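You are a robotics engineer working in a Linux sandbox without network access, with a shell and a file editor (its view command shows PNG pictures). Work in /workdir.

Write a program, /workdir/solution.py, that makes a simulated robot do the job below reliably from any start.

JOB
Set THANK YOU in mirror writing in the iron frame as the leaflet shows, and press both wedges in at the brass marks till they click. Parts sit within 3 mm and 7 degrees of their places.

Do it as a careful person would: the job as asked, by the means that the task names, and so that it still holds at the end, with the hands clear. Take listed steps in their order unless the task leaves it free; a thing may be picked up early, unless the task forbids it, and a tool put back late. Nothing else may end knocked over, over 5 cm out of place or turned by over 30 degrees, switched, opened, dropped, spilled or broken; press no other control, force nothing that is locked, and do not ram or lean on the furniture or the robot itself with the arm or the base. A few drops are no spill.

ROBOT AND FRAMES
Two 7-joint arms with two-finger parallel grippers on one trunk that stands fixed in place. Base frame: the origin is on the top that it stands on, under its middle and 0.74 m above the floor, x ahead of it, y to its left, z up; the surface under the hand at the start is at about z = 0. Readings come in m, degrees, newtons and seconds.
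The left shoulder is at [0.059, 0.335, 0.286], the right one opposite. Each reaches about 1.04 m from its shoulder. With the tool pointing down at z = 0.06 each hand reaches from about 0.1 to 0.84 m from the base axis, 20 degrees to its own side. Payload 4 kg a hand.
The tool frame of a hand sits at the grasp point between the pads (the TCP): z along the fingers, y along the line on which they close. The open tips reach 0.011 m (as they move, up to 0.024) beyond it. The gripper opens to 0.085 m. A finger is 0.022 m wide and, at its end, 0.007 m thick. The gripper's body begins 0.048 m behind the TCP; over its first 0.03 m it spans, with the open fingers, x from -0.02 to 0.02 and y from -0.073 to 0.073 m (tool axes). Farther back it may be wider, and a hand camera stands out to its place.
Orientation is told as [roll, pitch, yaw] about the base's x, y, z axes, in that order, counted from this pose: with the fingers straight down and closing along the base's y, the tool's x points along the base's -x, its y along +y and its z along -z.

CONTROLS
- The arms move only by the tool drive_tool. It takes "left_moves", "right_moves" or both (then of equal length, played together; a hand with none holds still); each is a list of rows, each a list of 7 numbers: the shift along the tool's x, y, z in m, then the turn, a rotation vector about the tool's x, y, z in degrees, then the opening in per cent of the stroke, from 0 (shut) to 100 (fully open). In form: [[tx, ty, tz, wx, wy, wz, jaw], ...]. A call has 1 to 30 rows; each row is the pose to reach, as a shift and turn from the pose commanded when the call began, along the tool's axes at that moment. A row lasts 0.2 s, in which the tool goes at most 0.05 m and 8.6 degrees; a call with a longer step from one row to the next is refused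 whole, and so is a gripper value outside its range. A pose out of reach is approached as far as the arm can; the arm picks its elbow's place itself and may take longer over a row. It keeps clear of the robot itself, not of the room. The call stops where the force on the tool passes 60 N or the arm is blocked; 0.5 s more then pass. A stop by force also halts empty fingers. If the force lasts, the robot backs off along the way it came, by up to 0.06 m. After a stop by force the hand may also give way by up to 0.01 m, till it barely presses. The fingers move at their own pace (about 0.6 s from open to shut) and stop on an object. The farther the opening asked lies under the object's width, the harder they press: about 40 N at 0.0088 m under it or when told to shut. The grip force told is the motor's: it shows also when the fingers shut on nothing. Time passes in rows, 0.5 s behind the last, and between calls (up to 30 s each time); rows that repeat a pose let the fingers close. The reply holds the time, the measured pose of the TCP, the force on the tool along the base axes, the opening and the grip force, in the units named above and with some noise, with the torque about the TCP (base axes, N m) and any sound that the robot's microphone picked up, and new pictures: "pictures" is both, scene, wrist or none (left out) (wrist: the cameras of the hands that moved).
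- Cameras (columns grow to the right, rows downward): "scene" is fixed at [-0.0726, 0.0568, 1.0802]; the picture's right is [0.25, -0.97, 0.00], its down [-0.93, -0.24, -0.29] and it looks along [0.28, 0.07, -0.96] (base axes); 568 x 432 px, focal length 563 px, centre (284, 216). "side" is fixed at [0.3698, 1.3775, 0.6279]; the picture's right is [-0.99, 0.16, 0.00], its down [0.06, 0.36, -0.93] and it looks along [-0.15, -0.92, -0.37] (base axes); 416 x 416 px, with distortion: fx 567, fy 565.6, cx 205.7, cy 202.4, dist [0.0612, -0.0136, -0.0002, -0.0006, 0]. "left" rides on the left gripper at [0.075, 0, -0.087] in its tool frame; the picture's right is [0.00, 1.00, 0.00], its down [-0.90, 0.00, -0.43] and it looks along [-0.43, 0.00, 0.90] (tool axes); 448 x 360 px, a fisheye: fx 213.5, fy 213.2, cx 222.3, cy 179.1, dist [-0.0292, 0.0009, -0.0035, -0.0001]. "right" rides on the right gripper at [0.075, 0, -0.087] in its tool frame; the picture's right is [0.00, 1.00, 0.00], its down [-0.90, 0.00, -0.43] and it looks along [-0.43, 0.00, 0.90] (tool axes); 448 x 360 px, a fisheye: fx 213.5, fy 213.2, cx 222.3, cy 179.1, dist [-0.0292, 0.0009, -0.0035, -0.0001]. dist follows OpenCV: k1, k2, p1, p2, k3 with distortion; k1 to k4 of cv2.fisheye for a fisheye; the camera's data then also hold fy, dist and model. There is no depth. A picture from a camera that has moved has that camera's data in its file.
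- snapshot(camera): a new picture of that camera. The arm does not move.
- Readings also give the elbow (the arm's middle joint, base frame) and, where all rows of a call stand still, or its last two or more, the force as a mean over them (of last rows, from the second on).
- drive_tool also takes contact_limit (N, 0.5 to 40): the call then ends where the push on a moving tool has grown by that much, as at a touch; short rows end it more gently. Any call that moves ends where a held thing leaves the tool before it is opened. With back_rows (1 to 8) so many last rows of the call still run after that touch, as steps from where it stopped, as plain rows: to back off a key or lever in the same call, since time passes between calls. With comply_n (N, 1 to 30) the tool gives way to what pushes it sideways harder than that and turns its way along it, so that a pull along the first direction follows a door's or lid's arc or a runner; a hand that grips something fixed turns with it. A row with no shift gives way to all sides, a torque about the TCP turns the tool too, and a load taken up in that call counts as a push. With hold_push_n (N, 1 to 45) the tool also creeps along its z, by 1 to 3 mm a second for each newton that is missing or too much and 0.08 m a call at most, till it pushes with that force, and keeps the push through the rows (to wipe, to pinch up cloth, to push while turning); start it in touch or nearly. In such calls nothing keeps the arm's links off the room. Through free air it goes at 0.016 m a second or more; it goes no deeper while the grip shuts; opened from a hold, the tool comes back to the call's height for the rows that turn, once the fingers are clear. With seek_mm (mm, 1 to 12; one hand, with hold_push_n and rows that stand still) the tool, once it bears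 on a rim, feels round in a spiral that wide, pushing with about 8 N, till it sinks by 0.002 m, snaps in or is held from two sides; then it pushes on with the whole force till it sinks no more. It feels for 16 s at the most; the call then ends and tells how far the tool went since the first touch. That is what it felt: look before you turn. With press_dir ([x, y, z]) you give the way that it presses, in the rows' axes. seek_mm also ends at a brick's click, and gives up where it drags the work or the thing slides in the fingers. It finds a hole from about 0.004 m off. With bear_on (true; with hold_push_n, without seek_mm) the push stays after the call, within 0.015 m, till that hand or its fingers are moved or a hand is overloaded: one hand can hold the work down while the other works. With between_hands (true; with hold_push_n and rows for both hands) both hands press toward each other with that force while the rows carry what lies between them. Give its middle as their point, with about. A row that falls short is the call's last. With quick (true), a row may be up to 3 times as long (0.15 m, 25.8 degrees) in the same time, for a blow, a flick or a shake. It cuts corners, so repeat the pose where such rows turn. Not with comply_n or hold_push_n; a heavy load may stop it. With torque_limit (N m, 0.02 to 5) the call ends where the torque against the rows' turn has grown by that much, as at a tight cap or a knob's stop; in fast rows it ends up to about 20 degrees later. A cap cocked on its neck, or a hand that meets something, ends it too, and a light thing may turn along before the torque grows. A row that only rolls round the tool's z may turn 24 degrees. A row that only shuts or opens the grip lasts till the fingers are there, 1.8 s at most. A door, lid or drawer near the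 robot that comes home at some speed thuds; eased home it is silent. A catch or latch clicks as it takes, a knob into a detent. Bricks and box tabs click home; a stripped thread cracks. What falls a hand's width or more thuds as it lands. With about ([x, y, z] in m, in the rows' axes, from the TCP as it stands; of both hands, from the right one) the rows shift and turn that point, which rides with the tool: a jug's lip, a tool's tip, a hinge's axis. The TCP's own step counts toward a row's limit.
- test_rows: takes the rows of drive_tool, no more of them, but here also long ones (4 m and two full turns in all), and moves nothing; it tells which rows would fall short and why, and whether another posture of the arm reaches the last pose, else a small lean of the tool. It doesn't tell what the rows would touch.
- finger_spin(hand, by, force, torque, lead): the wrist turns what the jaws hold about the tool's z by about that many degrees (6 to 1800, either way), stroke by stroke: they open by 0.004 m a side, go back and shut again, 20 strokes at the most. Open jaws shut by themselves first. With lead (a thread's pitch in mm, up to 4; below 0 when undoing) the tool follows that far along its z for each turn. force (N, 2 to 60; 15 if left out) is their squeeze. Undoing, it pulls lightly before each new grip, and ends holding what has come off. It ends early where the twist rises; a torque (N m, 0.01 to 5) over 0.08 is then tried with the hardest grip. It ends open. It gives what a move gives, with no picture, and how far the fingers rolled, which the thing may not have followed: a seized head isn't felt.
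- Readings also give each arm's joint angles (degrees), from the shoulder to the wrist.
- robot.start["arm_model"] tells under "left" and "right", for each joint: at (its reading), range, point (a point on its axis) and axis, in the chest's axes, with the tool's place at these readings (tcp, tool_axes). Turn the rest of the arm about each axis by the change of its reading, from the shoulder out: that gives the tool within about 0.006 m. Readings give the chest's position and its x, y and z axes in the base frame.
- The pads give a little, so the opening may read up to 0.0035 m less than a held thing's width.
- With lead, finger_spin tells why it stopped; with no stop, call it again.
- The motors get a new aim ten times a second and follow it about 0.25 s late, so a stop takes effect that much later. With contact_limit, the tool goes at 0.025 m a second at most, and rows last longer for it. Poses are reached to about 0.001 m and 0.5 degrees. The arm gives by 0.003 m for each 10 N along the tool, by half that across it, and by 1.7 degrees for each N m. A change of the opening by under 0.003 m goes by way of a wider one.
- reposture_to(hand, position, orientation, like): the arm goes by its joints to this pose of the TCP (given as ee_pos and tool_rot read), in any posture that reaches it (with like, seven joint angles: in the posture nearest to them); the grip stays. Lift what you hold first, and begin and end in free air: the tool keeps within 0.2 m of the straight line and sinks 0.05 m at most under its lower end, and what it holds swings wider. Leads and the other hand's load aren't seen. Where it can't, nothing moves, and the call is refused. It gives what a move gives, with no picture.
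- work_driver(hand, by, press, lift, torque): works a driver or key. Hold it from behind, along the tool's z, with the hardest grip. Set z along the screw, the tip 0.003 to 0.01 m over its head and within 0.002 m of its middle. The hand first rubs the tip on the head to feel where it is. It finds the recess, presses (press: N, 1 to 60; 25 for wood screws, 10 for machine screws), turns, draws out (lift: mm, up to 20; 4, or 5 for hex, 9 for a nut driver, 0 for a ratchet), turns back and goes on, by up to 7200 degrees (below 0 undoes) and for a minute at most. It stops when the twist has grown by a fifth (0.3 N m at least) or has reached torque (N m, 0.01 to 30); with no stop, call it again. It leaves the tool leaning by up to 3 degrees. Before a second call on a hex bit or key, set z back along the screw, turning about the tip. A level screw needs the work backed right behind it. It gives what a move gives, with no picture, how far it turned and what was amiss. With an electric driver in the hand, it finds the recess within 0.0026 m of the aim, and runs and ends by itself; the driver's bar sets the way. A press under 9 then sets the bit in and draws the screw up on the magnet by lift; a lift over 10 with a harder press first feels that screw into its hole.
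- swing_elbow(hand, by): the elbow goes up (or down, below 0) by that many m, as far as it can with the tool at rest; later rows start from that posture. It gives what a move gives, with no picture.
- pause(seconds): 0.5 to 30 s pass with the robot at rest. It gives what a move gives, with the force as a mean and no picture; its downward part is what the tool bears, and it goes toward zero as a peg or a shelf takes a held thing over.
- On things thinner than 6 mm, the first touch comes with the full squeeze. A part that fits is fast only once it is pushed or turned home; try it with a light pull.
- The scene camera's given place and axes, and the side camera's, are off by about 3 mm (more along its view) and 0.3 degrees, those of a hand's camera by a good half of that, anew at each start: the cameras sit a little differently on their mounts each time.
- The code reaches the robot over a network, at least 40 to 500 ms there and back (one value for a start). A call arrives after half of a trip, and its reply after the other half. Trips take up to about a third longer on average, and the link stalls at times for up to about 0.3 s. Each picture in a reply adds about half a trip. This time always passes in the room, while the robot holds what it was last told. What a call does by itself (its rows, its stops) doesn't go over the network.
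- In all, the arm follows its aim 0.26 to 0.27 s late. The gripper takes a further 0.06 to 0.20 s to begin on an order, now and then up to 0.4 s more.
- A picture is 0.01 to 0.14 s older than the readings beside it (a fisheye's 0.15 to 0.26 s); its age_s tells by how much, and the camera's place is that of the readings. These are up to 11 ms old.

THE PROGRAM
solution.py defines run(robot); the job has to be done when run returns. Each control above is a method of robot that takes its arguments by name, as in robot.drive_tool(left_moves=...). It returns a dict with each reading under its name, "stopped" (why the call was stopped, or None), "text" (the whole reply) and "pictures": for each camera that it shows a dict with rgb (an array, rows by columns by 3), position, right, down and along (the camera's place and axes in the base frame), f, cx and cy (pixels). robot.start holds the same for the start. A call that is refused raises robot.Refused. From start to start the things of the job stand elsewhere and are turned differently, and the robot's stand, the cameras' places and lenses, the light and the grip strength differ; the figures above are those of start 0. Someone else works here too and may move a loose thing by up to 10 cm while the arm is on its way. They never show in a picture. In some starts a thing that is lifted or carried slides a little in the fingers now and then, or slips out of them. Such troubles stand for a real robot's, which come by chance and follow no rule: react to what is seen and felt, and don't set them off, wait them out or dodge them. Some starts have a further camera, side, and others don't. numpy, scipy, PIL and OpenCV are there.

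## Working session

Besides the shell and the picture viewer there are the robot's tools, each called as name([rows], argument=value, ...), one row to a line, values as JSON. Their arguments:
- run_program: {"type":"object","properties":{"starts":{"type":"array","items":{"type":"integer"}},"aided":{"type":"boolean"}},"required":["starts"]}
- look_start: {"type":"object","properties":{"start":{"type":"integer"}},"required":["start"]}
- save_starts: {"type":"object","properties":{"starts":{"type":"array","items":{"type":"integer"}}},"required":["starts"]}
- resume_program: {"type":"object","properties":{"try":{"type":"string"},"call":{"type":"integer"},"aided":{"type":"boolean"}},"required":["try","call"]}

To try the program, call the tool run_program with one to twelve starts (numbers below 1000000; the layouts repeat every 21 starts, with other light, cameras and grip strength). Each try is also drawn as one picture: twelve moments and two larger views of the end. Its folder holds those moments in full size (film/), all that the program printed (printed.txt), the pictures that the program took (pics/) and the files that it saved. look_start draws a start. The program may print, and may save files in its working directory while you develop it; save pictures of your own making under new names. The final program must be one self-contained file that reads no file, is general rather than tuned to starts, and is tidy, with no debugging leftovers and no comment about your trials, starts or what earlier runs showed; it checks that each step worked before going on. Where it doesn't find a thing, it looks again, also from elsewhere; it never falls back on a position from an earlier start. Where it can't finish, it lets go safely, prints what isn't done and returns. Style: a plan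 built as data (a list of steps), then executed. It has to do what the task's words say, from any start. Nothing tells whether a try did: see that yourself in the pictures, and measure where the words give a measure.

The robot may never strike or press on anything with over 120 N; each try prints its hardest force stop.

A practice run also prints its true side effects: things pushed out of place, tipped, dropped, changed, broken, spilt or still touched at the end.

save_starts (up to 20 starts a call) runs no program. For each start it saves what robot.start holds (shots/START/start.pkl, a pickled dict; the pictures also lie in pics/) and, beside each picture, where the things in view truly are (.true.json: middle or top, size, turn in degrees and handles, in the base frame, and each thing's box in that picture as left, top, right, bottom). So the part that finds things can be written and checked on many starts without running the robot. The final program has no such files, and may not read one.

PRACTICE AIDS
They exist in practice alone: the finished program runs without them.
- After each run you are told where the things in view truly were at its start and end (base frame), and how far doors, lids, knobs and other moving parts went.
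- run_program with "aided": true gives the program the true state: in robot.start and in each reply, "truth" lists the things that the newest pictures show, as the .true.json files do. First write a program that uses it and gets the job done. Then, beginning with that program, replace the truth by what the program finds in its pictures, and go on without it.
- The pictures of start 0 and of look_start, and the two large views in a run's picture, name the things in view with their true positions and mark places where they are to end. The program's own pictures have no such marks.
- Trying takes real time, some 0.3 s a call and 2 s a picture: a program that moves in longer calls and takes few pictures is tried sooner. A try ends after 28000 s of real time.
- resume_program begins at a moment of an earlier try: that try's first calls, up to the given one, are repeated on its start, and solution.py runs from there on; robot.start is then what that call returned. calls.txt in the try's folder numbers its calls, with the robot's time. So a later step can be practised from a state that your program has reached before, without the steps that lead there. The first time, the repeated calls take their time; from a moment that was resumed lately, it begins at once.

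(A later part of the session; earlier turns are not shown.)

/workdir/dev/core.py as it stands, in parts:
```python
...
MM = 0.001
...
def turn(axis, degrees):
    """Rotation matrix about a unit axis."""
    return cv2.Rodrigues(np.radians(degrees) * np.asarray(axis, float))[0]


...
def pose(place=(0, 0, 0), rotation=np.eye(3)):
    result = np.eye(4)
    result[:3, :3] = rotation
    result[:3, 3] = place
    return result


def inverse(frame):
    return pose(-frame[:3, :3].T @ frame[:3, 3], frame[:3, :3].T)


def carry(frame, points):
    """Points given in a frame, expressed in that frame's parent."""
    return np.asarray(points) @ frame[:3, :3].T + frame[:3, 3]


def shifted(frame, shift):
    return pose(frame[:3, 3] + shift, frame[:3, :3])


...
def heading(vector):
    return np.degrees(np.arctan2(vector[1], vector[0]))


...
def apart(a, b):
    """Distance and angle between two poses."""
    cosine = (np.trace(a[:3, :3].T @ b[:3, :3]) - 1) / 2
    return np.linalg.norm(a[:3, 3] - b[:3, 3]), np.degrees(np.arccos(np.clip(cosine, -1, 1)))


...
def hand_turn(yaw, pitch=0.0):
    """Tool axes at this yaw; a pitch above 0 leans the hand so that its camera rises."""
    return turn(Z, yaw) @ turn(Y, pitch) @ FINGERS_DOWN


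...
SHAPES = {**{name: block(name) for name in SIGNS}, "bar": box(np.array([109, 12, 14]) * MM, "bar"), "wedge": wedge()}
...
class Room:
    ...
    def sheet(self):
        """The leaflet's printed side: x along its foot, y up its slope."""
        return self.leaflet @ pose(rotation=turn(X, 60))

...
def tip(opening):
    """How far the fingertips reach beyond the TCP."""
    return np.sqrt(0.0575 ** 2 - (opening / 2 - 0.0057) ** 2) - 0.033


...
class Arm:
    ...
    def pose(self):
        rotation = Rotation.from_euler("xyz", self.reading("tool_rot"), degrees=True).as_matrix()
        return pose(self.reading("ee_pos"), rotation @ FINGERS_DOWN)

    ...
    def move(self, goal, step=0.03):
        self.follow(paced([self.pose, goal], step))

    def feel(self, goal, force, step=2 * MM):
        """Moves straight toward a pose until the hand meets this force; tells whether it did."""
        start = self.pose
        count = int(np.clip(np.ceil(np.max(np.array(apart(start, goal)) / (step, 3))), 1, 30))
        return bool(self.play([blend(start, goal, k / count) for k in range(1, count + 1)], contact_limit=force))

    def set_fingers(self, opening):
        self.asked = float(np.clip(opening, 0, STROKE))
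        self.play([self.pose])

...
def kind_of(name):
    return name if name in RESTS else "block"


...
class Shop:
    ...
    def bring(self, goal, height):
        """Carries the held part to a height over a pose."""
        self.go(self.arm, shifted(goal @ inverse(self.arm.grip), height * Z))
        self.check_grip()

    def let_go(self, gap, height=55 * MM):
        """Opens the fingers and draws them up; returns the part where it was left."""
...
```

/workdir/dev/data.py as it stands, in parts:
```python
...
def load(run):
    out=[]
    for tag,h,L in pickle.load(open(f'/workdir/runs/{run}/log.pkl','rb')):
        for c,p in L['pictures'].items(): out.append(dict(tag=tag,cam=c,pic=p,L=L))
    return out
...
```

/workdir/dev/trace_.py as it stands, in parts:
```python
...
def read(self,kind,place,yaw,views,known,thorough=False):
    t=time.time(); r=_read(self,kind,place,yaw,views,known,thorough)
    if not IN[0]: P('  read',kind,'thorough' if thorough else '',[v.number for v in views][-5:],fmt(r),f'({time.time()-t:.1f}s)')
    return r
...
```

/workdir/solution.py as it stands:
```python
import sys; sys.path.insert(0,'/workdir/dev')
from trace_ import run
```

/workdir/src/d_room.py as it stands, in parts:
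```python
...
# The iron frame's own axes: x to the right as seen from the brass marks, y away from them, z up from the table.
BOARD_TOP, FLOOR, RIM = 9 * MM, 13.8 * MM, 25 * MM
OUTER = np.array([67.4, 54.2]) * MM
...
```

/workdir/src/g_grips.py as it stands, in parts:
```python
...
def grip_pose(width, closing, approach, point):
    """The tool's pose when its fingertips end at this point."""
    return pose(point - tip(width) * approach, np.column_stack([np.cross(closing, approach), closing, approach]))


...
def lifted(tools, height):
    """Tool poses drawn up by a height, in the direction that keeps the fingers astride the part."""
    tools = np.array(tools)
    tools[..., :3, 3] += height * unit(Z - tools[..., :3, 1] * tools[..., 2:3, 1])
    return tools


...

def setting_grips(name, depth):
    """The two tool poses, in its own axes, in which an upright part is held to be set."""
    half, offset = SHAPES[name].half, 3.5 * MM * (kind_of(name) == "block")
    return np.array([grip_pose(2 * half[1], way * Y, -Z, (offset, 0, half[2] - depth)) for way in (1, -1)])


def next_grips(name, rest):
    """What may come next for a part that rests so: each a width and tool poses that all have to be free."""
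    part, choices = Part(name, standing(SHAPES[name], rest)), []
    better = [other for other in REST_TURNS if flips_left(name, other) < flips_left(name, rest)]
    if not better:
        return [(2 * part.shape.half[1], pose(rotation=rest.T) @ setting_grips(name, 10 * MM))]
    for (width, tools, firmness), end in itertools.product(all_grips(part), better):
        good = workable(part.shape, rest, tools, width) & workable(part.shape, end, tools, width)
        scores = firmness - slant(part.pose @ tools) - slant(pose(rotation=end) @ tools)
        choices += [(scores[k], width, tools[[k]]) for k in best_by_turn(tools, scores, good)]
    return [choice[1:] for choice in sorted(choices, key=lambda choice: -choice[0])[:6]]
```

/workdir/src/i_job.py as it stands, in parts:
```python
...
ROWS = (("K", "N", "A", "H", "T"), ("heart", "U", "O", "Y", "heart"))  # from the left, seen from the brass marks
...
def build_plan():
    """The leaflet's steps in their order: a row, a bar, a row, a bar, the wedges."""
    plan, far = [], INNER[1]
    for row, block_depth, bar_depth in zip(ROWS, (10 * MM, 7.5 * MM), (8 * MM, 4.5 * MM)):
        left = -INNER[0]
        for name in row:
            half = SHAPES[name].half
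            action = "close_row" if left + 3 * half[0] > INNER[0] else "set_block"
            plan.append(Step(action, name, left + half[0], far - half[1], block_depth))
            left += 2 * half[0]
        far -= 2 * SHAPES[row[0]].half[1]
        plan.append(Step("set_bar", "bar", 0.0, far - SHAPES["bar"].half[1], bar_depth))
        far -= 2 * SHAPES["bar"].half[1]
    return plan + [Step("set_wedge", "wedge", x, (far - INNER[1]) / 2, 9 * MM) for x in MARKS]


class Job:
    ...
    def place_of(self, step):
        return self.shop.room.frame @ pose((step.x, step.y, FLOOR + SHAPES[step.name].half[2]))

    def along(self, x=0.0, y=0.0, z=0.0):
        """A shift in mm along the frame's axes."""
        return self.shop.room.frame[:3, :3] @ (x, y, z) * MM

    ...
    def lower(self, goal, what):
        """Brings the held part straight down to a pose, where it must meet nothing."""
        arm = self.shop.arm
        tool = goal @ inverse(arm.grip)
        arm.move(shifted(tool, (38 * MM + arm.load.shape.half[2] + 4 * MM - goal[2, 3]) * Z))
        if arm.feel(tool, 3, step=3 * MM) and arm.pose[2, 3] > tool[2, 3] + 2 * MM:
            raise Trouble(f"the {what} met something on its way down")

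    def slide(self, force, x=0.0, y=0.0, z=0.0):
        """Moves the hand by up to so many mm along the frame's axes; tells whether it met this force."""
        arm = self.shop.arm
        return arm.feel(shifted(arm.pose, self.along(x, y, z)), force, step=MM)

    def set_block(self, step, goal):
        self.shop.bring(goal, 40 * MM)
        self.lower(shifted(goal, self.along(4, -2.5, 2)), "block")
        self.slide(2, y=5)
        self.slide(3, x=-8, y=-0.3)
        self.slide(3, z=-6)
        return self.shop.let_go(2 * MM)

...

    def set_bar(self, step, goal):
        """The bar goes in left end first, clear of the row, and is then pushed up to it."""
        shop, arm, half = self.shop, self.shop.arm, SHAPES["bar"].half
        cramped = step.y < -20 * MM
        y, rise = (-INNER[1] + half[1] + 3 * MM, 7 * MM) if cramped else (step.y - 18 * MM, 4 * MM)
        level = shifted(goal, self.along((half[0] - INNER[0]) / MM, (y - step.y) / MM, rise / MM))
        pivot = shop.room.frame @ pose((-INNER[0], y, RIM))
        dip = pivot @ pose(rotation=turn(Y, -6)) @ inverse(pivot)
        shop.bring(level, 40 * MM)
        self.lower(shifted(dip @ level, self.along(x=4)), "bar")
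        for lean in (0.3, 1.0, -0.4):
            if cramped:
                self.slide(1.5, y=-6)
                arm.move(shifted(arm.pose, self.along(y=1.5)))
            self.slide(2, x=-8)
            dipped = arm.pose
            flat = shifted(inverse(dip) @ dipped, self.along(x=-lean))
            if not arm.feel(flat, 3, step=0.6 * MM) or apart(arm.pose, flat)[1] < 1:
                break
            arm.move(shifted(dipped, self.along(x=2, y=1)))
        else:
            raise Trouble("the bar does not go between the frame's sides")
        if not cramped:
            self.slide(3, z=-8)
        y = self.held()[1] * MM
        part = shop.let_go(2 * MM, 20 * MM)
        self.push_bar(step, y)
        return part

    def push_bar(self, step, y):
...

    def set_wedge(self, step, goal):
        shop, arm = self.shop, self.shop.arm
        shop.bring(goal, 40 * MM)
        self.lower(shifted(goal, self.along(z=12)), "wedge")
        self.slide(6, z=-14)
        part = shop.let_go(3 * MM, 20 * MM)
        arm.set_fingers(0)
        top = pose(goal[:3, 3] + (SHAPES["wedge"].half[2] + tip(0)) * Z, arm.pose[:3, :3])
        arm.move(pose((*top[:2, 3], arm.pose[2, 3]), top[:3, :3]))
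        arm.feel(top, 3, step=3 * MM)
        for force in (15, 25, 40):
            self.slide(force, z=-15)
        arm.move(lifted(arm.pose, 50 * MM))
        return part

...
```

```bash
cd /workdir && python - <<'E'
import cv2,numpy as np,sys
sys.path.insert(0,'dev'); from data import sheet
ims=[cv2.imread(f'runs/010_start14/pics/{n}_left.png')[90:330,100:340,::-1] for n in (327,346,371,374)]
sheet(ims,2,2.4)
E
grep -n "TOUCH" runs/010_start14/dev.txt | tail -1; grep -n "swing" runs/010_start14/dev.txt | wc -l; cat runs/010_start14/calls.txt | tail -5
```

```text
389: 607.7     #321 drive l n6 c3 [-41.9, -9.3, 54.0] w24.9 F[0.4, 0.1, 0.8] TOUCH 5  {'stopped in row 5 (left hand)': "the force on the tool changed by as much as was asked; the commanded pose now lies on the row's line, as far along as the tool got"}
14
326 615.2 s pause
327 615.5 s snapshot
328 617.5 s drive_tool
329 618.7 s pause
330 619.0 s snapshot
```

View /workdir/view/a.png

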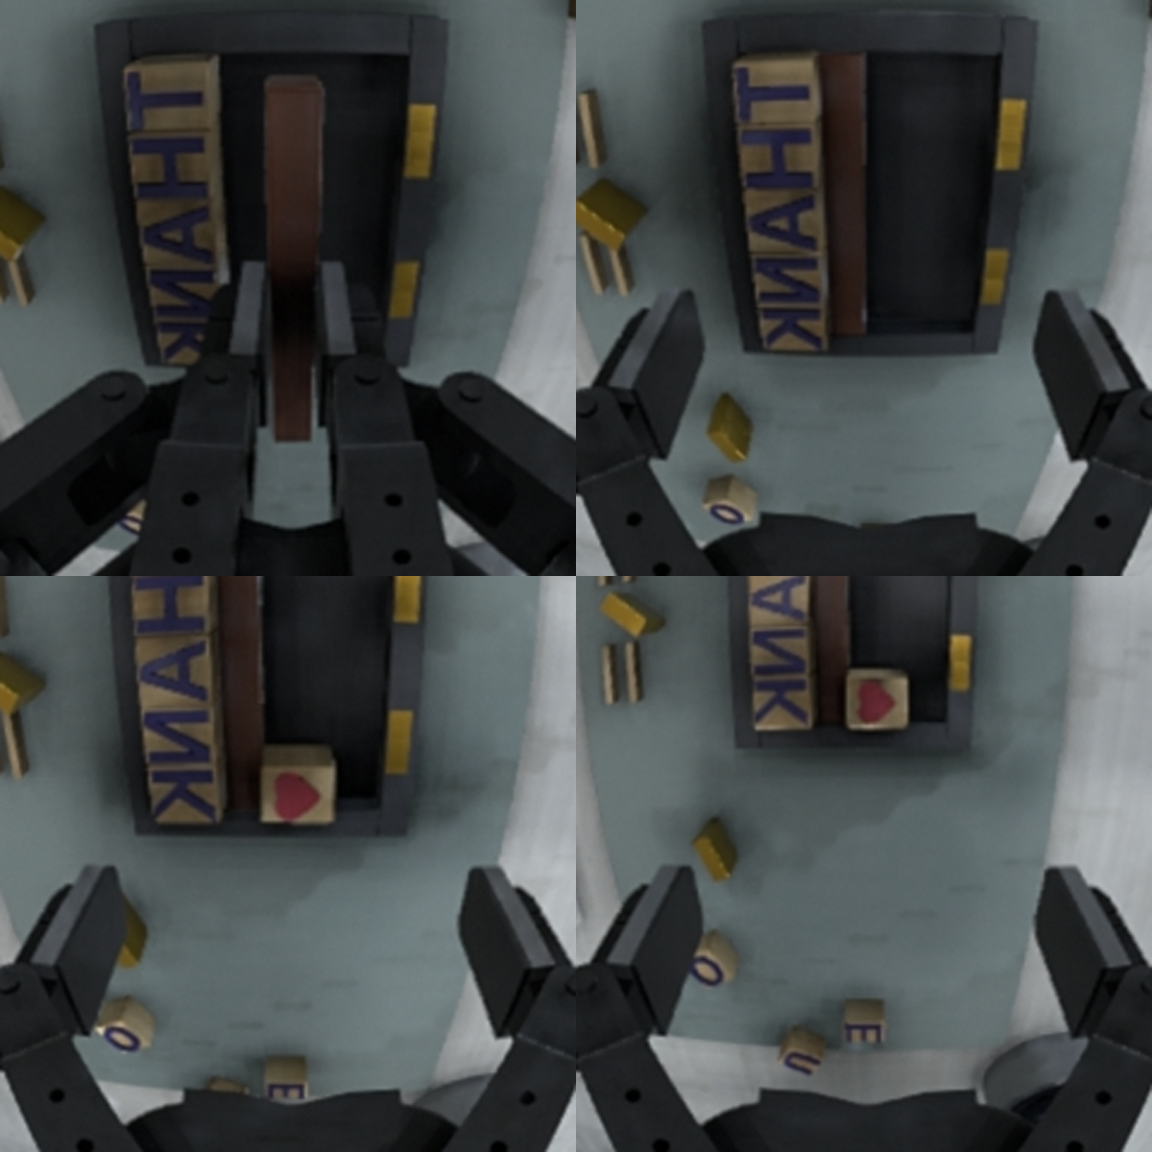

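```bash
cd /workdir && python - <<'E'
import pickle,sys,numpy as np
sys.path.insert(0,'dev'); from core import *
L=pickle.load(open('runs/010_start14/log.pkl','rb'))
F=L['frame']; print(F[:3,3],heading(F[:,0]))
for k in (48,53,54,56,57,58):
    v=L['views'][k]; print('v',k,v['t'])
    for t in v['truth'] or []:
        p=carry(inverse(F),t['centre'])*1e3
        if abs(p[0])<70 and abs(p[1])<60: print('   ',t['name'],p.round(1),t.get('yaw'),t.get('tilt'),t.get('size'))
E
grep -n "refit <[KNAHT] \[-\?[0-9.]*, 29.7" runs/010_start14/dev.txt | cut -c1-200; cut -c1-120 runs/010_start14/dev.txt | grep -B14 "let_go = <[KNAH] \[-\?[0-9.]*, [23][0-9].[0-9], 2" | grep -v "look\|grip"
```

```text
[ 0.34553723 -0.1362161   0.        ] -45.19657670409103
v 48 481.9
    letter t block [43.9 28.9 26. ] -45.0 0 [0.02, 0.025, 0.023]
    letter h block [22.7 30.3 26. ] 135.0 0 [0.022, 0.025, 0.023]
    letter a block [ 0.1 30.2 26. ] -45.0 0 [0.023, 0.025, 0.023]
    letter n block [-21.8  29.4  26. ] 135.0 0 [0.021, 0.025, 0.023]
    letter k block [-44.5  29.3  26. ] -45.0 0 [0.023, 0.025, 0.023]
    iron type frame [ 0.2  0.5 17. ] -45.0 0 [0.135, 0.108, 0.016]
    type board [ 0.1 20.3  9. ] -45.0 0 [0.58, 0.25, 0.018]
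v 53 543.2
    letter t block [43.9 28.9 26. ] -45.0 0 [0.02, 0.025, 0.023]
    letter h block [22.7 30.3 26. ] 135.0 0 [0.022, 0.025, 0.023]
    letter a block [ 0.1 30.2 26. ] -45.0 0 [0.023, 0.025, 0.023]
    letter n block [-21.8  29.4  26. ] 135.0 0 [0.021, 0.025, 0.023]
    letter k block [-44.5  29.3  26. ] -45.0 0 [0.023, 0.025, 0.023]
    spacing bar [-0.5 -7.3 65. ] -45.0 2 [0.109, 0.012, 0.014]
    iron type frame [ 0.2  0.5 17. ] -45.0 0 [0.135, 0.108, 0.016]
    type board [ 0.1 20.3  9. ] -45.0 0 [0.58, 0.25, 0.018]
v 54 576.1
    letter t block [43.9 28.9 26. ] -45.0 0 [0.02, 0.025, 0.023]
    letter h block [22.7 28.8 26. ] 135.0 0 [0.022, 0.025, 0.023]
    letter a block [ 0.1 28.8 26. ] -45.0 0 [0.023, 0.025, 0.023]
    letter n block [-22.6  28.7  26. ] 135.0 0 [0.021, 0.025, 0.023]
    letter k block [-44.5  29.3  26. ] -45.0 0 [0.023, 0.025, 0.023]
    spacing bar [-0.6  9.7 20. ] -45.0 90 [0.109, 0.012, 0.014]
    iron type frame [ 0.2  0.5 17. ] -45.0 0 [0.135, 0.108, 0.016]
    type board [ 0.1 20.3  9. ] -45.0 0 [0.58, 0.25, 0.018]
v 56 597.2
    letter t block [43.9 28.9 26. ] -45.0 0 [0.02, 0.025, 0.023]
    letter h block [22.7 28.8 26. ] 135.0 0 [0.022, 0.025, 0.023]
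    letter a block [ 0.1 28.8 26. ] -45.0 0 [0.023, 0.025, 0.023]
    letter n block [-22.6  28.7  26. ] 135.0 0 [0.021, 0.025, 0.023]
    letter k block [-44.5  29.3  26. ] -45.0 0 [0.023, 0.025, 0.023]
    spacing bar [-0.6  9.7 20. ] -45.0 90 [0.109, 0.012, 0.014]
    heart block [-44.3  -8.9  66. ] -45.0 0 [0.022, 0.025, 0.023]
    iron type frame [ 0.2  0.5 17. ] -45.0 0 [0.135, 0.108, 0.016]
    type board [ 0.1 20.3  9. ] -45.0 0 [0.58, 0.25, 0.018]
v 57 615.2
    letter t block [43.9 30.3 26. ] -45.0 0 [0.02, 0.025, 0.023]
    letter h block [22.7 30.3 26. ] 135.0 0 [0.022, 0.025, 0.023]
    letter a block [ 0.1 30.2 26. ] -45.0 0 [0.023, 0.025, 0.023]
    letter n block [-21.8  29.4  26. ] 135.0 0 [0.021, 0.025, 0.023]
    letter k block [-44.5  29.3  26. ] -45.0 0 [0.023, 0.025, 0.023]
    spacing bar [-0.6  9.7 20. ] -45.0 90 [0.109, 0.012, 0.014]
    heart block [-44.3 -10.3  26. ] -45.0 0 [0.022, 0.025, 0.023]
    iron type frame [ 0.2  0.5 17. ] -45.0 0 [0.135, 0.108, 0.016]
    type board [ 0.1 20.3  9. ] -45.0 0 [0.58, 0.25, 0.018]
v 58 618.7
    letter t block [43.9 30.3 26. ] -45.0 0 [0.02, 0.025, 0.023]
    letter h block [22.7 30.3 26. ] 135.0 0 [0.022, 0.025, 0.023]
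    letter a block [ 0.1 30.2 26. ] -45.0 0 [0.023, 0.025, 0.023]
    letter n block [-21.8  29.4  26. ] 135.0 0 [0.021, 0.025, 0.023]
    letter k block [-44.5  29.3  26. ] -45.0 0 [0.023, 0.025, 0.023]
    spacing bar [-0.6  9.7 20. ] -45.0 90 [0.109, 0.012, 0.014]
    heart block [-44.3 -10.3  26. ] -45.0 0 [0.022, 0.025, 0.023]
    iron type frame [ 0.2  0.5 17. ] -45.0 0 [0.135, 0.108, 0.016]
    type board [ 0.1 20.3  9. ] -45.0 0 [0.58, 0.25, 0.018]
73: 162.8   refit <K [-43.9, 29.7, 25.3] yaw-0.0 t0 m0.00 l0.00> v19 = <K [-42.9, 29.1, 25.3] yaw0.3 t0 m0.11 l0.00> (0.0s)
146: 262.6   refit <N [-21.9, 29.7, 25.3] yaw-0.0 t0 m0.00 l0.00> v30 = <N [-20.9, 29.3, 25.3] yaw-0.6 t0 m0.19 l0.00> (0.0s)
241: 405.9   refit <A [0.1, 29.7, 25.3] yaw-0.0 t0 m0.00 l0.00> v42 = <A [-0.4, 29.8, 25.3] yaw0.2 t0 m0.10 l0.00> (0.0s)
270: 442.1   refit <H [22.6, 29.7, 25.3] yaw-0.0 t0 m0.00 l0.00> v45 = <H [22.3, 29.5, 25.3] yaw0.0 t0 m0.12 l0.00> (0.0s)
300: 481.9   refit <T [43.6, 29.7, 25.3] yaw-0.0 t0 m0.00 l0.00> v48 = <T [42.9, 29.7, 25.3] yaw0.4 t0 m0.07 l0.00> (0.0s)
 138.7     #63 drive r n2 c4 [-241.4, 112.6, 45.6] w37.0 F[0.3, 0.6, -0.6]  
 140.3     #64 drive r n1 c [-241.4, 112.7, 45.8] w25.1 F[0.1, 1.2, 0.6]  
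 141.9     #65 drive r n4 c [-241.5, 111.7, 102.0] w25.1 F[-0.1, 0.3, 0.6]  
 144.3     #66 drive r n8 c [-40.6, 30.3, 89.5] w25.1 F[-0.4, -0.3, -1.3]  
 147.4     #69 drive r n2 c [-37.3, 27.0, 78.2] w25.1 F[0.1, -0.1, 0.3]  
 150.0     #70 drive r n9 c3 [-38.8, 27.1, 52.3] w25.1 F[0.5, 0.4, 0.0]  
 151.9     #71 drive r n6 c2 [-38.7, 29.6, 52.5] w25.1 F[0.1, -1.1, -0.5] TOUCH 6  {'stopped in row 6 (right hand)': "th
 153.9     #72 drive r n9 c3 [-40.5, 29.5, 52.3] w25.1 F[1.8, -0.9, -0.7] TOUCH 6  {'stopped in row 6 (right hand)': "th
 155.5     #73 drive r n6 c3 [-40.3, 29.4, 50.8] w25.1 F[0.0, 0.0, 0.8] TOUCH 4  {'stopped in row 4 (right hand)': "the 
 156.9     #74 drive r n1 c [-40.3, 29.4, 50.7] w28.8 F[-0.7, -0.6, 0.0]  
 158.6     #75 drive r n4 c [-40.6, 29.1, 63.0] w28.8 F[-0.5, 0.2, 0.1]  
 160.2     #76 drive r n4 c [-41.0, 29.3, 106.3] w28.8 F[0.5, 0.4, -1.0]  
 160.2   let_go = <K [-42.4, 29.4, 25.6] yaw-0.0 t0 m0.00 l0.00> (2.5s)
--
 236.4     #119 drive r n2 c4 [333.9, -38.8, 37.2] w36.5 F[-0.0, 0.3, 0.0]  
 237.8     #120 drive r n1 c [334.0, -38.9, 37.4] w25.2 F[0.8, 0.0, 0.9]  
 239.4     #121 drive r n4 c [333.7, -38.2, 92.7] w25.2 F[-0.3, -0.8, 0.4]  
 243.6     #122 drive r n17 c [-18.3, 28.3, 91.4] w25.0 F[0.4, 0.4, -0.3]  
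 246.8     #125 drive r n2 c [-13.6, 27.9, 77.7] w25.0 F[0.8, 0.5, -0.2]  
 249.4     #126 drive r n9 c3 [-14.6, 27.7, 53.1] w25.0 F[0.4, 0.1, 0.7]  
 251.3     #127 drive r n6 c2 [-14.1, 29.6, 53.2] w25.0 F[-0.7, -0.7, -0.1] TOUCH 5  {'stopped in row 5 (right hand)': "
 253.8     #128 drive r n9 c3 [-17.7, 29.6, 53.3] w25.0 F[-0.5, 0.2, -0.1] TOUCH 8  {'stopped in row 8 (right hand)': "t
 255.1     #129 drive r n6 c3 [-17.7, 29.6, 53.1] w25.0 F[0.8, -0.5, -0.6] TOUCH 3  {'stopped in row 3 (right hand)': "t
 256.5     #130 drive r n1 c [-17.9, 29.6, 53.3] w28.7 F[0.3, 0.1, 0.6]  
 258.1     #131 drive r n4 c [-18.3, 29.3, 65.3] w28.7 F[0.1, 0.6, 0.1]  
 259.7     #132 drive r n4 c [-17.7, 29.2, 108.1] w28.7 F[-0.3, -0.0, 0.2]  
 259.7   let_go = <N [-22.0, 29.6, 27.5] yaw-0.1 t0 m0.00 l0.00> (2.0s)
--
 380.0     #192 drive l n2 c4 [135.1, -23.2, 46.9] w37.0 F[0.8, -0.3, -0.7]  
 381.4     #193 drive l n1 c [134.9, -23.0, 46.7] w24.8 F[0.4, -0.2, 0.0]  
 383.0     #194 drive l n4 c [135.7, -24.0, 101.1] w24.8 F[-0.3, 0.1, 0.4]  
 386.8     #195 drive l n15 c [3.5, 30.7, 92.3] w24.8 F[-1.1, -0.1, -0.3]  
 389.8     #198 drive l n2 c [7.3, 27.5, 79.0] w24.8 F[0.7, -0.7, -0.3]  
 392.4     #199 drive l n9 c3 [8.4, 27.2, 53.4] w24.8 F[0.1, 0.1, -1.4]  
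 394.4     #200 drive l n6 c2 [8.1, 29.8, 53.6] w24.8 F[0.2, -0.6, 0.5] TOUCH 6  {'stopped in row 6 (left hand)': "the f
 397.2     #201 drive l n9 c3 [3.4, 29.7, 54.2] w24.8 F[1.3, -0.6, -0.3] TOUCH 9  {'stopped in row 9 (left hand)': "the 
 398.6     #202 drive l n6 c3 [3.3, 29.9, 53.0] w24.8 F[0.8, -0.3, 0.0] TOUCH 3  {'stopped in row 3 (left hand)': "the f
 400.0     #203 drive l n1 c [2.1, 29.3, 53.0] w28.9 F[0.6, 0.4, -0.4]  
 401.6     #204 drive l n4 c [2.6, 29.5, 65.4] w28.9 F[-0.9, -0.1, 0.9]  
 403.2     #205 drive l n4 c [2.5, 29.6, 107.9] w28.9 F[-0.6, 0.4, 0.8]  
 403.2   let_go = <A [-0.2, 29.8, 26.8] yaw-0.1 t0 m0.00 l0.00> (2.4s)
--
 416.3     #214 drive l n2 c4 [-93.7, -16.0, 46.3] w30.8 F[0.4, 0.6, 0.0]  
 417.5     #215 drive l n1 c [-93.6, -16.3, 46.5] w25.2 F[-0.4, -0.4, 0.1]  
 419.1     #216 drive l n4 c [-93.0, -16.5, 101.4] w25.2 F[0.9, -1.2, 0.4]  
 422.3     #217 drive l n12 c [25.1, 30.3, 92.1] w25.2 F[-0.6, 0.6, -1.3]  
 425.4     #220 drive l n2 c [30.1, 27.7, 76.8] w25.2 F[0.1, 0.1, -0.7]  
 428.0     #221 drive l n9 c3 [30.8, 27.1, 51.6] w25.2 F[-0.1, 0.4, 0.0]  
 430.1     #222 drive l n6 c2 [31.0, 29.6, 51.7] w25.2 F[0.6, -1.1, 0.8] TOUCH 6  {'stopped in row 6 (left hand)': "the 
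 432.8     #223 drive l n9 c3 [26.4, 29.6, 52.1] w25.2 F[1.5, -0.2, -0.2] TOUCH 9  {'stopped in row 9 (left hand)': "the
 434.4     #224 drive l n6 c3 [26.4, 29.4, 51.2] w25.2 F[1.3, 0.9, 1.0] TOUCH 4  {'stopped in row 4 (left hand)': "the f
 435.8     #225 drive l n1 c [26.1, 29.4, 51.0] w28.6 F[-0.1, -0.8, 0.0]  
 437.4     #226 drive l n4 c [26.4, 29.6, 63.1] w28.6 F[0.3, 0.4, -0.4]  
 439.0     #227 drive l n4 c [26.4, 29.4, 106.5] w28.6 F[0.7, -0.7, 0.4]  
 439.0   let_go = <H [22.8, 29.3, 27.0] yaw-0.4 t0 m0.00 l0.00> (3.2s)
```

```bash
cd /workdir
python - <<'E'
import re
p='src/i_job.py'; s=open(p).read()
a=s.index('    def set_bar(self'); b=s.index('    def set_wedge(self')
s=s[:a]+'''    def set_bar(self, step, goal):
        """The fingers have to stay over the row, so the bar goes in left end first and slips down the last bit."""
        shop, arm, half = self.shop, self.shop.arm, SHAPES["bar"].half
        shop.bring(goal, 45 * MM)
        place, foot = self.place_of(step), half * (-1, 0, -1)
        span = carry(inverse(place) @ goal @ inverse(arm.grip), tip(arm.width) * Z) - foot
        dip = np.arcsin((TYPE_TOP + 1.5 * MM - (RIM - 5 * MM)) / np.hypot(span[0], span[2])) - np.arctan2(span[2], span[0])
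        dipped = place @ pose(foot + (RIM - 5 * MM - FLOOR) * Z, turn(Y, -np.degrees(dip))) @ pose(-foot) @ inverse(place) @ goal
        self.lower(shifted(dipped, self.along(4, -4.5)), "bar")
        self.slide(2, y=8)
        self.slide(2, x=-9, y=-0.3)
        part = shop.let_go(2 * MM, 15 * MM)
        height = self.press(0.04, step.y - 7.5 * MM, FLOOR + 2 * half[2], 6)
        print(f"bar top {height / MM:.1f}")
        arm.move(lifted(arm.pose, 50 * MM))
        return part

    def press(self, x, y, height, force):
        """Presses down with the shut fingertips on something of about this height; returns where they stop."""
        arm = self.shop.arm
        yaw = min((0, 180), key=lambda yaw: apart(self.shop.room.frame @ pose(rotation=hand_turn(yaw)), arm.pose)[1])
        tool = self.shop.room.frame @ pose((x, y, height + tip(0)), hand_turn(yaw))
        arm.set_fingers(0)
        arm.move(pose((*tool[:2, 3], arm.pose[2, 3]), tool[:3, :3]))
        if not arm.feel(shifted(tool, 3 * MM * Z), force, step=3 * MM):
            arm.feel(shifted(tool, -6 * MM * Z), force, step=MM)
        return arm.pose[2, 3] - tip(0)

'''+s[b:]
s=s.replace('zip(ROWS, (10 * MM, 7.5 * MM), (8 * MM, 4.5 * MM))','zip(ROWS, (10 * MM, 6.5 * MM))').replace('for row, block_depth, bar_depth in','for row, block_depth in').replace('SHAPES["bar"].half[1], bar_depth))','SHAPES["bar"].half[1], 6 * MM))')
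s=s.replace('''        self.slide(2, y=5)
        self.slide(3, x=-8, y=-0.3)
        self.slide(3, z=-6)
''','''        self.slide(2, y=6)
        self.slide(3, x=-8, y=-0.3)
        self.slide(6, z=-6)
''')
open(p,'w').write(s)
p='src/d_room.py'; s=open(p).read()
s=s.replace('BOARD_TOP, FLOOR, RIM = 9 * MM, 13.8 * MM, 25 * MM','BOARD_TOP, FLOOR, RIM, TYPE_TOP = 9 * MM, 14 * MM, 25 * MM, 37 * MM')
open(p,'w').write(s)
p='src/g_grips.py'; s=open(p).read()
a=s.index('def setting_grips'); b=s.index('def next_grips')
s=s[:a]+'''def setting_grips(name, depth):
    """The two tool poses, in its own axes, in which an upright part is held to be set."""
    half = SHAPES[name].half
    offset, lean = {"block": (3.5 * MM, 0), "bar": (40 * MM, 6), "wedge": (0, 0)}[kind_of(name)]
    return np.array([grip_pose(2 * half[1], way * Y, turn(Y, lean) @ -Z, (offset, 0, half[2] - depth)) for way in (1, -1)])


'''+s[b:]
open(p,'w').write(s)
p='src/i_job.py'; s=open(p).read()
s=s.replace('''        for force in (15, 25, 40):
            self.slide(force, z=-15)
''','''        for force in (8, 15, 25, 40):
            self.slide(force, z=-15)
''')
open(p,'w').write(s)
E
python dev/build.py; echo '{"troubles":6,"cap":1400,"state":"/workdir/runs/010_start14/state_5_253.pkl"}' > dev/cfg.json; sed -n 250,256p runs/010_start14/calls.txt
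python -c "
import sys; sys.path.insert(0,'dev'); from core import *
g=setting_grips('bar',6*MM)[0]; print((turn(Y,-6)@g[:3,2]).round(3))"
```

```text
1875 lines
250 479.0 s drive_tool
251 480.6 s drive_tool
252 481.9 s pause
253 482.2 s snapshot
254 486.7 s drive_tool
255 488.0 s pause
256 488.3 s snapshot
[ 0.  0. -1.]
```

resume_program(try="010_start14", call=253, aided=true)

```text
start 14: the program ran to its end; ended at 1002 s after 310 calls; force stops 0; side effects: type heart4 is still touched; picture: runs/011_start14/film.png
truly, at the start (base frame, m): letter t block middle [0.328, 0.061, 0.021], turned -46.0 degrees; letter h block middle [0.265, -0.083, 0.021], turned -152.0 degrees; letter a block middle [0.495, -0.088, 0.021], turned -144.0 degrees; letter n block middle [0.6, -0.367, 0.012], turned 27.0 degrees; letter k block middle [0.252, 0.116, 0.021], turned -19.0 degrees; spacing bar middle [0.19, -0.309, 0.007], turned -155.0 degrees; heart block middle [0.322, -0.279, 0.012], turned 42.0 degrees; letter y block middle [0.46, -0.422, 0.016], turned 160.0 degrees; letter o block middle [0.267, 0.064, 0.021], turned -105.0 degrees; letter u block middle [0.175, 0.086, 0.021], turned 106.0 degrees; heart block middle [0.563, -0.303, 0.021], turned 131.0 degrees; spacing bar middle [0.606, -0.244, 0.016], turned 156.0 degrees; brass wedge middle [0.31, -0.003, 0.023], turned 157.0 degrees; brass wedge middle [0.416, -0.064, 0.023], turned 7.0 degrees; type setting leaflet middle [0.555, 0.043, 0.133], turned -46.0 degrees; letter r block middle [0.473, -0.356, 0.021], turned -45.0 degrees
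truly, at the end (base frame, m): letter t block middle [0.397, -0.145, 0.026], turned -45.0 degrees; letter h block middle [0.382, -0.13, 0.026], turned 135.0 degrees; letter a block middle [0.366, -0.114, 0.026], turned -45.0 degrees; letter n block middle [0.35, -0.098, 0.026], turned 135.0 degrees; letter k block middle [0.334, -0.083, 0.026], turned -45.0 degrees; spacing bar middle [0.352, -0.127, 0.021], turned 135.0 degrees; heart block middle [0.308, -0.109, 0.026], turned -45.0 degrees; letter y block middle [0.361, -0.162, 0.026], turned -45.0 degrees; letter o block middle [0.343, -0.145, 0.026], turned 134.0 degrees; letter u block middle [0.323, -0.124, 0.026], turned -45.0 degrees; heart block middle [0.374, -0.176, 0.049], turned -45.0 degrees; spacing bar middle [0.606, -0.243, 0.016], turned 156.0 degrees; brass wedge middle [0.309, -0.002, 0.023], turned 156.0 degrees; brass wedge middle [0.416, -0.064, 0.023], turned 7.0 degrees; iron type frame middle [0.345, -0.135, 0.017], turned -45.0 degrees; type board middle [0.36, -0.122, 0.009], turned -45.0 degrees
520 bar top 27.7
740 close row (heart at 44, -7 mm): the right hand did not get to its goal (stopped in row 27 (right hand): the held thing left the tool; the commanded pose is now the measured one)
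853 close row (heart at 44, -7 mm): the last block does not go into the row
891 close row (heart at 44, -7 mm): the block met something on its way down
950 close row (heart at 44, -7 mm): the heart is not in its place
1002 close row (heart at 44, -7 mm): the block met something on its way down
{trouble}")
    ~~~~~^^^^^^^^^^^^^^^^^^^^^^
  File "/workdir/dev/trace_.py", line 97, in say
    if count[0]>=CFG.get('troubles',10) and 'not done' not in a[0]: raise Guard('troubles')
                                                                    ^^^^^^^^^^^^^^^^^^^^^^^
trace_.Guard: troubles

real 738 views 42
```

```bash
cd /workdir && sed "s/{'stopped in row.*//; s/{'[a-z]* hand out of reach.*/OOR/" runs/011_start14/dev.txt | cut -c1-150 | grep -v "look = " | sed -n '18,50p;118,215p'
```

```text
 505.9     #267 drive l n8 c2 [42.5, 11.4, 63.0] w12.1 F[-0.8, -1.3, 0.5] TOUCH 8  
 508.2     #268 drive l n10 c2 [38.5, 11.4, 63.3] w12.1 F[0.4, -1.6, -0.8] TOUCH 8  
 509.6     #269 drive l n1 c [38.5, 11.4, 63.4] w15.6 F[-0.0, 0.1, 0.1]  
 511.2     #270 drive l n4 c [37.7, 11.3, 75.1] w15.9 F[0.5, 2.1, 0.2]  
 512.4     #271 drive l n2 c [38.0, 11.5, 78.6] w15.9 F[-0.4, -0.1, 0.3]  
 512.4   let_go = <bar [-0.7, 11.3, 33.5] yaw179.9 t7 m0.00 l0.00> (3.2s)
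 513.6     #272 drive l n1 c [38.2, 11.8, 78.2] w0.0 F[0.2, 0.2, 0.0]  
 514.8     #273 drive l n2 c [39.9, 3.4, 78.7] w0.0 F[-0.0, 0.3, -0.6]  
 517.2     #274 drive l n8 c6 [40.1, 3.4, 54.9] w0.0 F[-0.3, -0.4, -0.6]  
 519.6     #275 drive l n9 c6 [39.9, 3.4, 51.9] w0.0 F[-1.1, -0.4, 1.4] TOUCH 8  
 519.6 !! bar top 27.7
 521.2     #276 drive l n4 c [39.4, 3.9, 102.5] w0.0 F[0.6, 0.5, -0.4]  
 522.8     #277 drive l n1 c [39.5, 3.7, 102.1] w84.7 F[0.0, -0.1, -0.3]  
 524.1   refit <bar [0.0, 11.2, 21.0] yaw-0.0 t0 m0.00 l0.00> v2 = <bar [0.2, 11.1, 21.0] yaw0.5 t0 m0.09 l0.00> (0.0s)
 524.1   carry_out = True (48.0s)
 524.1 > carry_out set block (heart at -44, -7 mm)
 524.1   setting_hold <heart [84.7, -117.1, 11.5] yaw88.2 t0 m0.08 l1.30> = <left w25 g6 a[0.0, 0.0, -1.0] p[4.0, 0.0, 29.0] ->[-44.4, -7.3, 25.5]> (0
 524.1 > take <heart [84.7, -117.1, 11.5] yaw88.2 t0 m0.08 l1.30> <left w25 g6 a[0.0, 0.0, -1.0] p[4.0, 0.0, 29.0] ->[-44.4, -7.3, 25.5]>
 528.4     #280 drive l n14 c [85.8, -113.8, 94.4] w84.7 F[-0.1, -0.7, 0.2]  
 529.6   refit <heart [84.7, -117.1, 11.5] yaw88.2 t0 m0.08 l1.30> v3 = <heart [84.6, -116.9, 11.5] yaw88.5 t0 m0.05 l1.30> (0.0s)
 529.6   read block  [3] <heart [84.6, -117.1, 11.5] yaw88.2 t0 m0.05 l2.84> (0.1s)
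 529.6   refit <heart [84.7, -117.1, 11.5] yaw88.2 t0 m0.08 l1.30> v3 = <heart [84.6, -116.9, 11.5] yaw88.5 t0 m0.05 l1.30> (0.0s)
 531.7     #283 drive l n3 c [84.2, -113.4, 70.1] w37.2 F[-0.1, -0.1, -1.1]  
 533.5     #284 drive l n5 c4 [84.7, -112.9, 46.1] w37.2 F[-0.3, -0.6, -0.3]  
 534.9     #285 drive l n3 c4 [84.4, -113.6, 40.1] w37.2 F[-0.3, -1.1, -0.6]  
 536.3     #286 drive l n1 c [85.2, -113.4, 40.5] w25.0 F[0.1, 0.8, 0.3]  
 538.0     #287 drive l n4 c [85.3, -113.2, 96.2] w25.0 F[0.4, 0.5, 0.7]  
 541.6     #288 drive l n14 c [-41.2, -7.4, 93.8] w25.0 F[-0.8, -0.6, 0.4]  
 542.9   grip [0.0, 0.0, 0.0] [0.0, 0.0, 0.0]
 544.7     #291 drive l n2 c [-36.3, -9.8, 83.1] w25.0 F[-0.8, -0.7, 1.2]  
 547.3     #292 drive l n9 c3 [-37.4, -9.4, 56.0] w25.0 F[-1.0, -0.3, 0.4]  
 549.2     #293 drive l n7 c2 [-36.9, -7.1, 56.2] w25.0 F[-0.7, -1.1, -0.2] TOUCH 6  
 551.6     #294 drive l n9 c3 [-41.2, -7.2, 56.3] w25.0 F[0.8, -0.4, 0.3] TOUCH 8  
 652.1     #349 swing r n0 c [2.0, -8.4, 110.6] w85.1 F[-0.5, -0.2, 0.2]  OOR
 655.3     #350 drive r n12 c [285.2, -126.7, 85.7] w85.1 F[-0.6, -0.6, 0.2]  
 656.6   refit <Y [283.3, -120.0, 16.4] yaw-155.7 t26 lean m0.07 l3.53> v12 = <Y [283.3, -119.8, 16.4] yaw-155.1 t26 lean m0.07 l3.53> (0.0s)
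 658.6     #353 drive r n3 c [285.4, -126.9, 60.6] w34.7 F[-0.2, -0.2, -0.7]  
 660.4     #354 drive r n5 c4 [285.8, -126.7, 35.4] w34.7 F[0.8, 0.4, -0.3]  
 661.6     #355 drive r n2 c4 [286.3, -125.6, 31.3] w34.7 F[-0.2, -0.5, 0.8]  
 662.8     #356 drive r n1 c [286.5, -125.6, 31.2] w22.8 F[0.1, 0.1, -0.1]  
 664.4     #357 drive r n4 c [286.9, -126.5, 87.4] w22.8 F[-0.2, 0.2, -0.6]  
 664.4 > put_down [150.0, -65.0, 20.5]
 668.4     #358 drive r n16 c [149.0, -64.1, 81.0] w22.8 F[0.5, 0.4, 0.2]  
 669.7   grip [0.0, 0.0, 0.0] [0.0, 0.0, 0.0]
 671.4     #361 drive r n2 c [148.9, -66.0, 67.1] w22.8 F[0.6, 0.6, -0.1]  
 673.4     #362 drive r n6 c3 [149.7, -66.3, 40.3] w22.8 F[0.5, -0.1, -0.9]  
 675.2     #363 drive r n9 c2 [149.5, -65.0, 37.9] w22.8 F[0.4, 0.2, 0.5] TOUCH 5  
 676.5     #364 drive r n1 c [149.5, -65.0, 37.8] w35.6 F[0.1, 0.8, 0.2]  
 678.1     #365 drive r n4 c [150.3, -64.8, 49.1] w35.6 F[-0.2, 0.1, -0.5]  
 679.7     #366 drive r n4 c [149.9, -64.6, 93.3] w35.6 F[0.5, 0.2, -0.8]  
 679.7   let_go = <Y [150.3, -64.7, 21.7] yaw-60.3 t0 m0.00 l0.00> (5.0s)
 681.1     #367 drive r n1 c [150.0, -64.7, 92.8] w85.1 F[-0.4, 0.1, -0.3]  
 682.4   read block  [14] <Y [148.5, -65.4, 20.5] yaw-60.9 t0 m0.05 l4.38> (0.1s)
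 682.4   setting_hold <Y [148.5, -65.4, 20.5] yaw-60.9 t0 m0.05 l4.38> = <right w25 g6 a[0.0, 0.0, -1.0] p[4.0, 0.0, 29.0] ->[21.1, -7.3, 25.5]> (0.0s
 682.4 > take <Y [148.5, -65.4, 20.5] yaw-60.9 t0 m0.05 l4.38> <right w25 g6 a[0.0, 0.0, -1.0] p[4.0, 0.0, 29.0] ->[21.1, -7.3, 25.5]>
 686.9     #370 drive r n15 c [150.0, -67.7, 104.5] w85.1 F[0.2, -0.5, 0.0]  
 688.1   refit <Y [148.5, -65.4, 20.5] yaw-60.9 t0 m0.05 l4.38> v15 = <Y [149.4, -64.6, 20.5] yaw-60.9 t0 m0.05 l4.38> (0.0s)
 688.1   read block  [14, 15] <Y [148.9, -65.1, 20.5] yaw-60.7 t0 m0.07 l2.66> (0.2s)
 688.1   refit <Y [148.5, -65.4, 20.5] yaw-60.9 t0 m0.05 l4.38> v15 = <Y [149.4, -64.6, 20.5] yaw-60.9 t0 m0.05 l4.38> (0.0s)
 690.3     #373 drive r n3 c [151.7, -69.1, 79.6] w36.7 F[0.2, 0.1, 0.1]  
 692.3     #374 drive r n6 c4 [150.9, -67.2, 54.3] w36.7 F[0.2, -0.5, -0.7]  
 693.5     #375 drive r n2 c4 [151.4, -67.5, 50.0] w36.7 F[-0.1, 0.2, -0.8]  
 694.9     #376 drive r n1 c [151.4, -67.7, 50.1] w25.3 F[0.9, -0.4, -0.3]  
 696.5     #377 drive r n4 c [150.3, -67.7, 105.3] w24.9 F[0.4, 0.1, 0.1]  
 697.9     #378 swing r n0 c [150.3, -67.9, 105.0] w24.9 F[-0.1, 0.8, -0.1]  OOR
 701.0     #379 drive r n11 c [24.7, -6.4, 95.5] w24.9 F[0.2, 0.6, -0.7]  
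 702.3   grip [-0.7, -0.0, -0.2] [-0.0, 0.9, -0.0]
 704.1     #382 drive r n2 c [29.6, -10.6, 82.2] w24.9 F[-0.1, 0.7, -0.4]  
 706.7     #383 drive r n9 c3 [29.8, -9.4, 57.6] w24.9 F[0.3, -0.7, -0.1]  
 708.6     #384 drive r n7 c2 [29.7, -7.1, 57.2] w24.9 F[0.5, -0.4, -0.7] TOUCH 6  
 711.5     #385 drive r n9 c3 [23.6, -7.1, 57.3] w24.9 F[0.9, -0.8, -1.1] TOUCH 9  
 713.5     #386 drive r n6 c6 [23.7, -7.1, 55.2] w24.9 F[1.1, -0.8, 1.5] TOUCH 6  
 714.9     #387 drive r n1 c [23.7, -7.1, 55.2] w28.7 F[0.5, -0.6, -0.1]  
 716.5     #388 drive r n4 c [23.4, -6.4, 66.8] w28.7 F[1.1, -0.2, -0.1]  
 718.1     #389 drive r n4 c [23.1, -7.1, 110.0] w28.7 F[1.1, 0.3, -0.4]  
 718.1   let_go = <Y [18.9, -7.1, 25.8] yaw-0.3 t0 m0.00 l0.00> (7.7s)
 719.5     #390 drive r n1 c [23.3, -7.2, 109.6] w85.0 F[0.2, -0.4, 0.2]  
 720.8   refit <Y [21.1, -7.3, 25.5] yaw-0.0 t0 m0.00 l0.00> v17 = <Y [19.7, -7.4, 25.5] yaw-0.2 t0 m0.07 l0.00> (0.0s)
 720.8   carry_out = True (116.6s)
 720.8 > carry_out close row (heart at 44, -7 mm)
 720.8   setting_hold <heart [271.3, 36.4, 20.5] yaw175.7 t0 m0.09 l1.22> = <right w25 g6 a[0.0, 0.0, -1.0] p[4.0, 0.0, 29.0] ->[43.6, -7.3, 25.5]> (0
 720.8 > take <heart [271.3, 36.4, 20.5] yaw175.7 t0 m0.09 l1.22> <right w25 g6 a[0.0, 0.0, -1.0] p[4.0, 0.0, 29.0] ->[43.6, -7.3, 25.5]>
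 724.0     #393 drive r n9 c [268.4, 37.1, 104.6] w85.0 F[-0.1, -0.5, -0.1]  
 725.3   refit <heart [271.3, 36.4, 20.5] yaw175.7 t0 m0.09 l1.22> v18 = <heart [270.6, 37.4, 20.5] yaw175.9 t0 m0.04 l1.22> (0.0s)
 725.3   read block  [18] <heart [270.5, 37.3, 20.5] yaw176.6 t0 m0.05 l3.02> (0.1s)
 725.3   refit <heart [271.3, 36.4, 20.5] yaw175.7 t0 m0.09 l1.22> v18 = <heart [270.6, 37.4, 20.5] yaw175.9 t0 m0.04 l1.22> (0.0s)
 727.4     #396 drive r n3 c [266.7, 37.5, 79.6] w37.2 F[0.4, 0.3, 0.7]  
 729.4     #397 drive r n6 c4 [267.5, 37.7, 54.6] w37.2 F[-0.4, -0.1, 0.4]  
 730.9     #398 drive r n3 c4 [266.8, 37.5, 50.0] w37.2 F[-0.1, -0.0, -0.8]  
 732.2     #399 drive r n1 c [267.0, 37.4, 50.0] w24.8 F[0.4, 0.4, 0.4]  
 733.9     #400 drive r n4 c [267.5, 38.2, 106.0] w24.8 F[0.1, -0.6, -0.2]  
 740.3     #401 drive r n27 c [49.1, -7.3, 93.1] w0.1 F[-0.4, 0.3, -0.8] stopped in row 27 (right hand): the held thing left the tool; the commanded p
 740.3 !! close row (heart at 44, -7 mm): the right hand did not get to its goal (stopped in row 27 (right hand): the held thing left the tool; the co
 740.3 > recover
 741.5     #402 drive r n2 c [49.6, -7.3, 100.1] w0.1 F[-0.6, 0.1, -0.1]  
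 741.5 > search [49.1, -7.3, 93.1]
 743.5     #403 swing r n0 c [49.6, -6.8, 99.4] w0.1 F[-0.3, -0.4, 0.6]  OOR
 745.1     #404 drive r n4 c [76.1, -14.2, 153.5] w84.8 F[0.6, -0.2, -0.2]  
 746.4   discover = [<heart [42.9, -18.1, 25.5] yaw0.1 t0 m0.15 l0.23>] (0.2s)
 746.4   search = True (7.3s)
 746.4 > inspect <heart [42.9, -18.1, 25.5] yaw0.1 t0 m0.15 l0.23>
 750.1     #407 drive r n11 c [57.7, -2.7, 103.1] w84.8 F[0.4, 0.7, -0.5]  
 757.4     #410 drive r n23 c [43.5, -19.3, 105.8] w84.8 F[-0.7, -0.4, -0.5]  
 758.7   read block thorough [20, 21] <heart [43.8, -17.4, 33.6] yaw1.1 t19 lean m0.05 l3.00> (1.9s)
 758.7   inspect = <heart [43.8, -17.4, 33.6] yaw1.1 t19 lean m0.05 l3.00> (16.7s)
 758.7   turning_hold <heart [43.8, -17.4, 33.6] yaw1.1 t19 lean m0.05 l3.00> = <right w25 g6 a[-0.26, 0.0, -0.97] p[10.0, 0.0, 22.0] ->[135.0, 40.0, 
 758.7 > take <heart [43.8, -17.4, 33.6] yaw1.1 t19 lean m0.05 l3.00> <right w25 g6 a[-0.26, 0.0, -0.97] p[10.0, 0.0, 22.0] ->[135.0, 40.0, 20.5]>
 767.5     #413 drive r n13 c [46.9, -18.5, 113.2] w84.8 F[-0.7, 0.3, 0.4]  
 768.8   refit <heart [43.8, -17.4, 33.6] yaw1.1 t19 lean m0.05 l3.00> v22 = <heart [43.4, -16.7, 33.6] yaw0.1 t19 lean m0.04 l3.00> (0.0s)
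 770.7     #416 drive r n3 c [45.6, -17.7, 87.3] w37.3 F[-0.7, -0.6, -0.6]  
 772.5     #417 drive r n5 c4 [45.5, -17.0, 62.5] w37.3 F[-0.1, -0.4, 0.4]  
 774.0     #418 drive r n3 c4 [45.3, -16.5, 57.2] w37.3 F[0.8, 0.8, -0.6]  
 775.2     #419 drive r n1 c [45.3, -16.5, 57.0] w24.8 F[0.5, 0.1, 0.2]  
 776.8     #420 drive r n4 c [45.3, -17.1, 111.6] w24.8 F[-0.4, 0.6, 0.5]  
 776.8 > put_down [135.0, 40.0, 20.5]
 778.2     #421 swing r n0 c [45.0, -16.7, 111.8] w24.8 F[-0.1, -0.4, 0.5]  OOR
 780.9     #422 drive r n9 c [142.6, 33.6, 87.2] w24.8 F[1.0, -0.6, -1.3]  
 782.1   grip [0.0, 0.0, 0.0] [0.0, 0.0, 0.0]
 783.9     #425 drive r n2 c [141.1, 32.9, 72.4] w24.8 F[0.2, -0.4, -0.3]  
 785.9     #426 drive r n6 c3 [142.1, 33.7, 45.9] w24.8 F[-0.5, 0.5, -0.1]  
 787.9     #427 drive r n9 c2 [142.0, 33.9, 42.4] w24.8 F[-0.1, 0.7, 0.1] TOUCH 6  
 789.6     #428 drive r n1 c [141.9, 34.1, 42.3] w36.8 F[0.3, -1.3, 0.0]  
 791.2     #429 drive r n4 c [141.8, 34.2, 53.9] w36.8 F[0.6, -0.2, -0.3]  
 792.8     #430 drive r n4 c [141.3, 33.4, 97.1] w36.8 F[0.5, -0.4, -0.6]  
 792.8   let_go = <heart [135.4, 40.6, 20.9] yaw-45.0 t0 m0.00 l0.00> (6.4s)
 794.2     #431 drive r n1 c [141.4, 33.3, 96.7] w85.2 F[-0.1, 0.3, -0.3]  
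 795.5   read block  [24] <heart [135.3, 40.2, 20.5] yaw-44.6 t0 m0.04 l4.62> (0.2s)
 795.5   setting_hold <heart [135.3, 40.2, 20.5] yaw-44.6 t0 m0.04 l4.62> = <right w25 g6 a[0.0, 0.0, -1.0] p[4.0, 0.0, 29.0] ->[43.6, -7.3, 25.5]> (0
 795.5 > take <heart [135.3, 40.2, 20.5] yaw-44.6 t0 m0.04 l4.62> <right w25 g6 a[0.0, 0.0, -1.0] p[4.0, 0.0, 29.0] ->[43.6, -7.3, 25.5]>
 797.6     #434 swing r n0 c [141.9, 33.4, 97.3] w85.2 F[-1.2, -0.1, -0.7]  OOR
 799.2     #435 drive r n4 c [137.6, 38.1, 104.4] w85.2 F[-0.7, 0.3, 0.2]  
```

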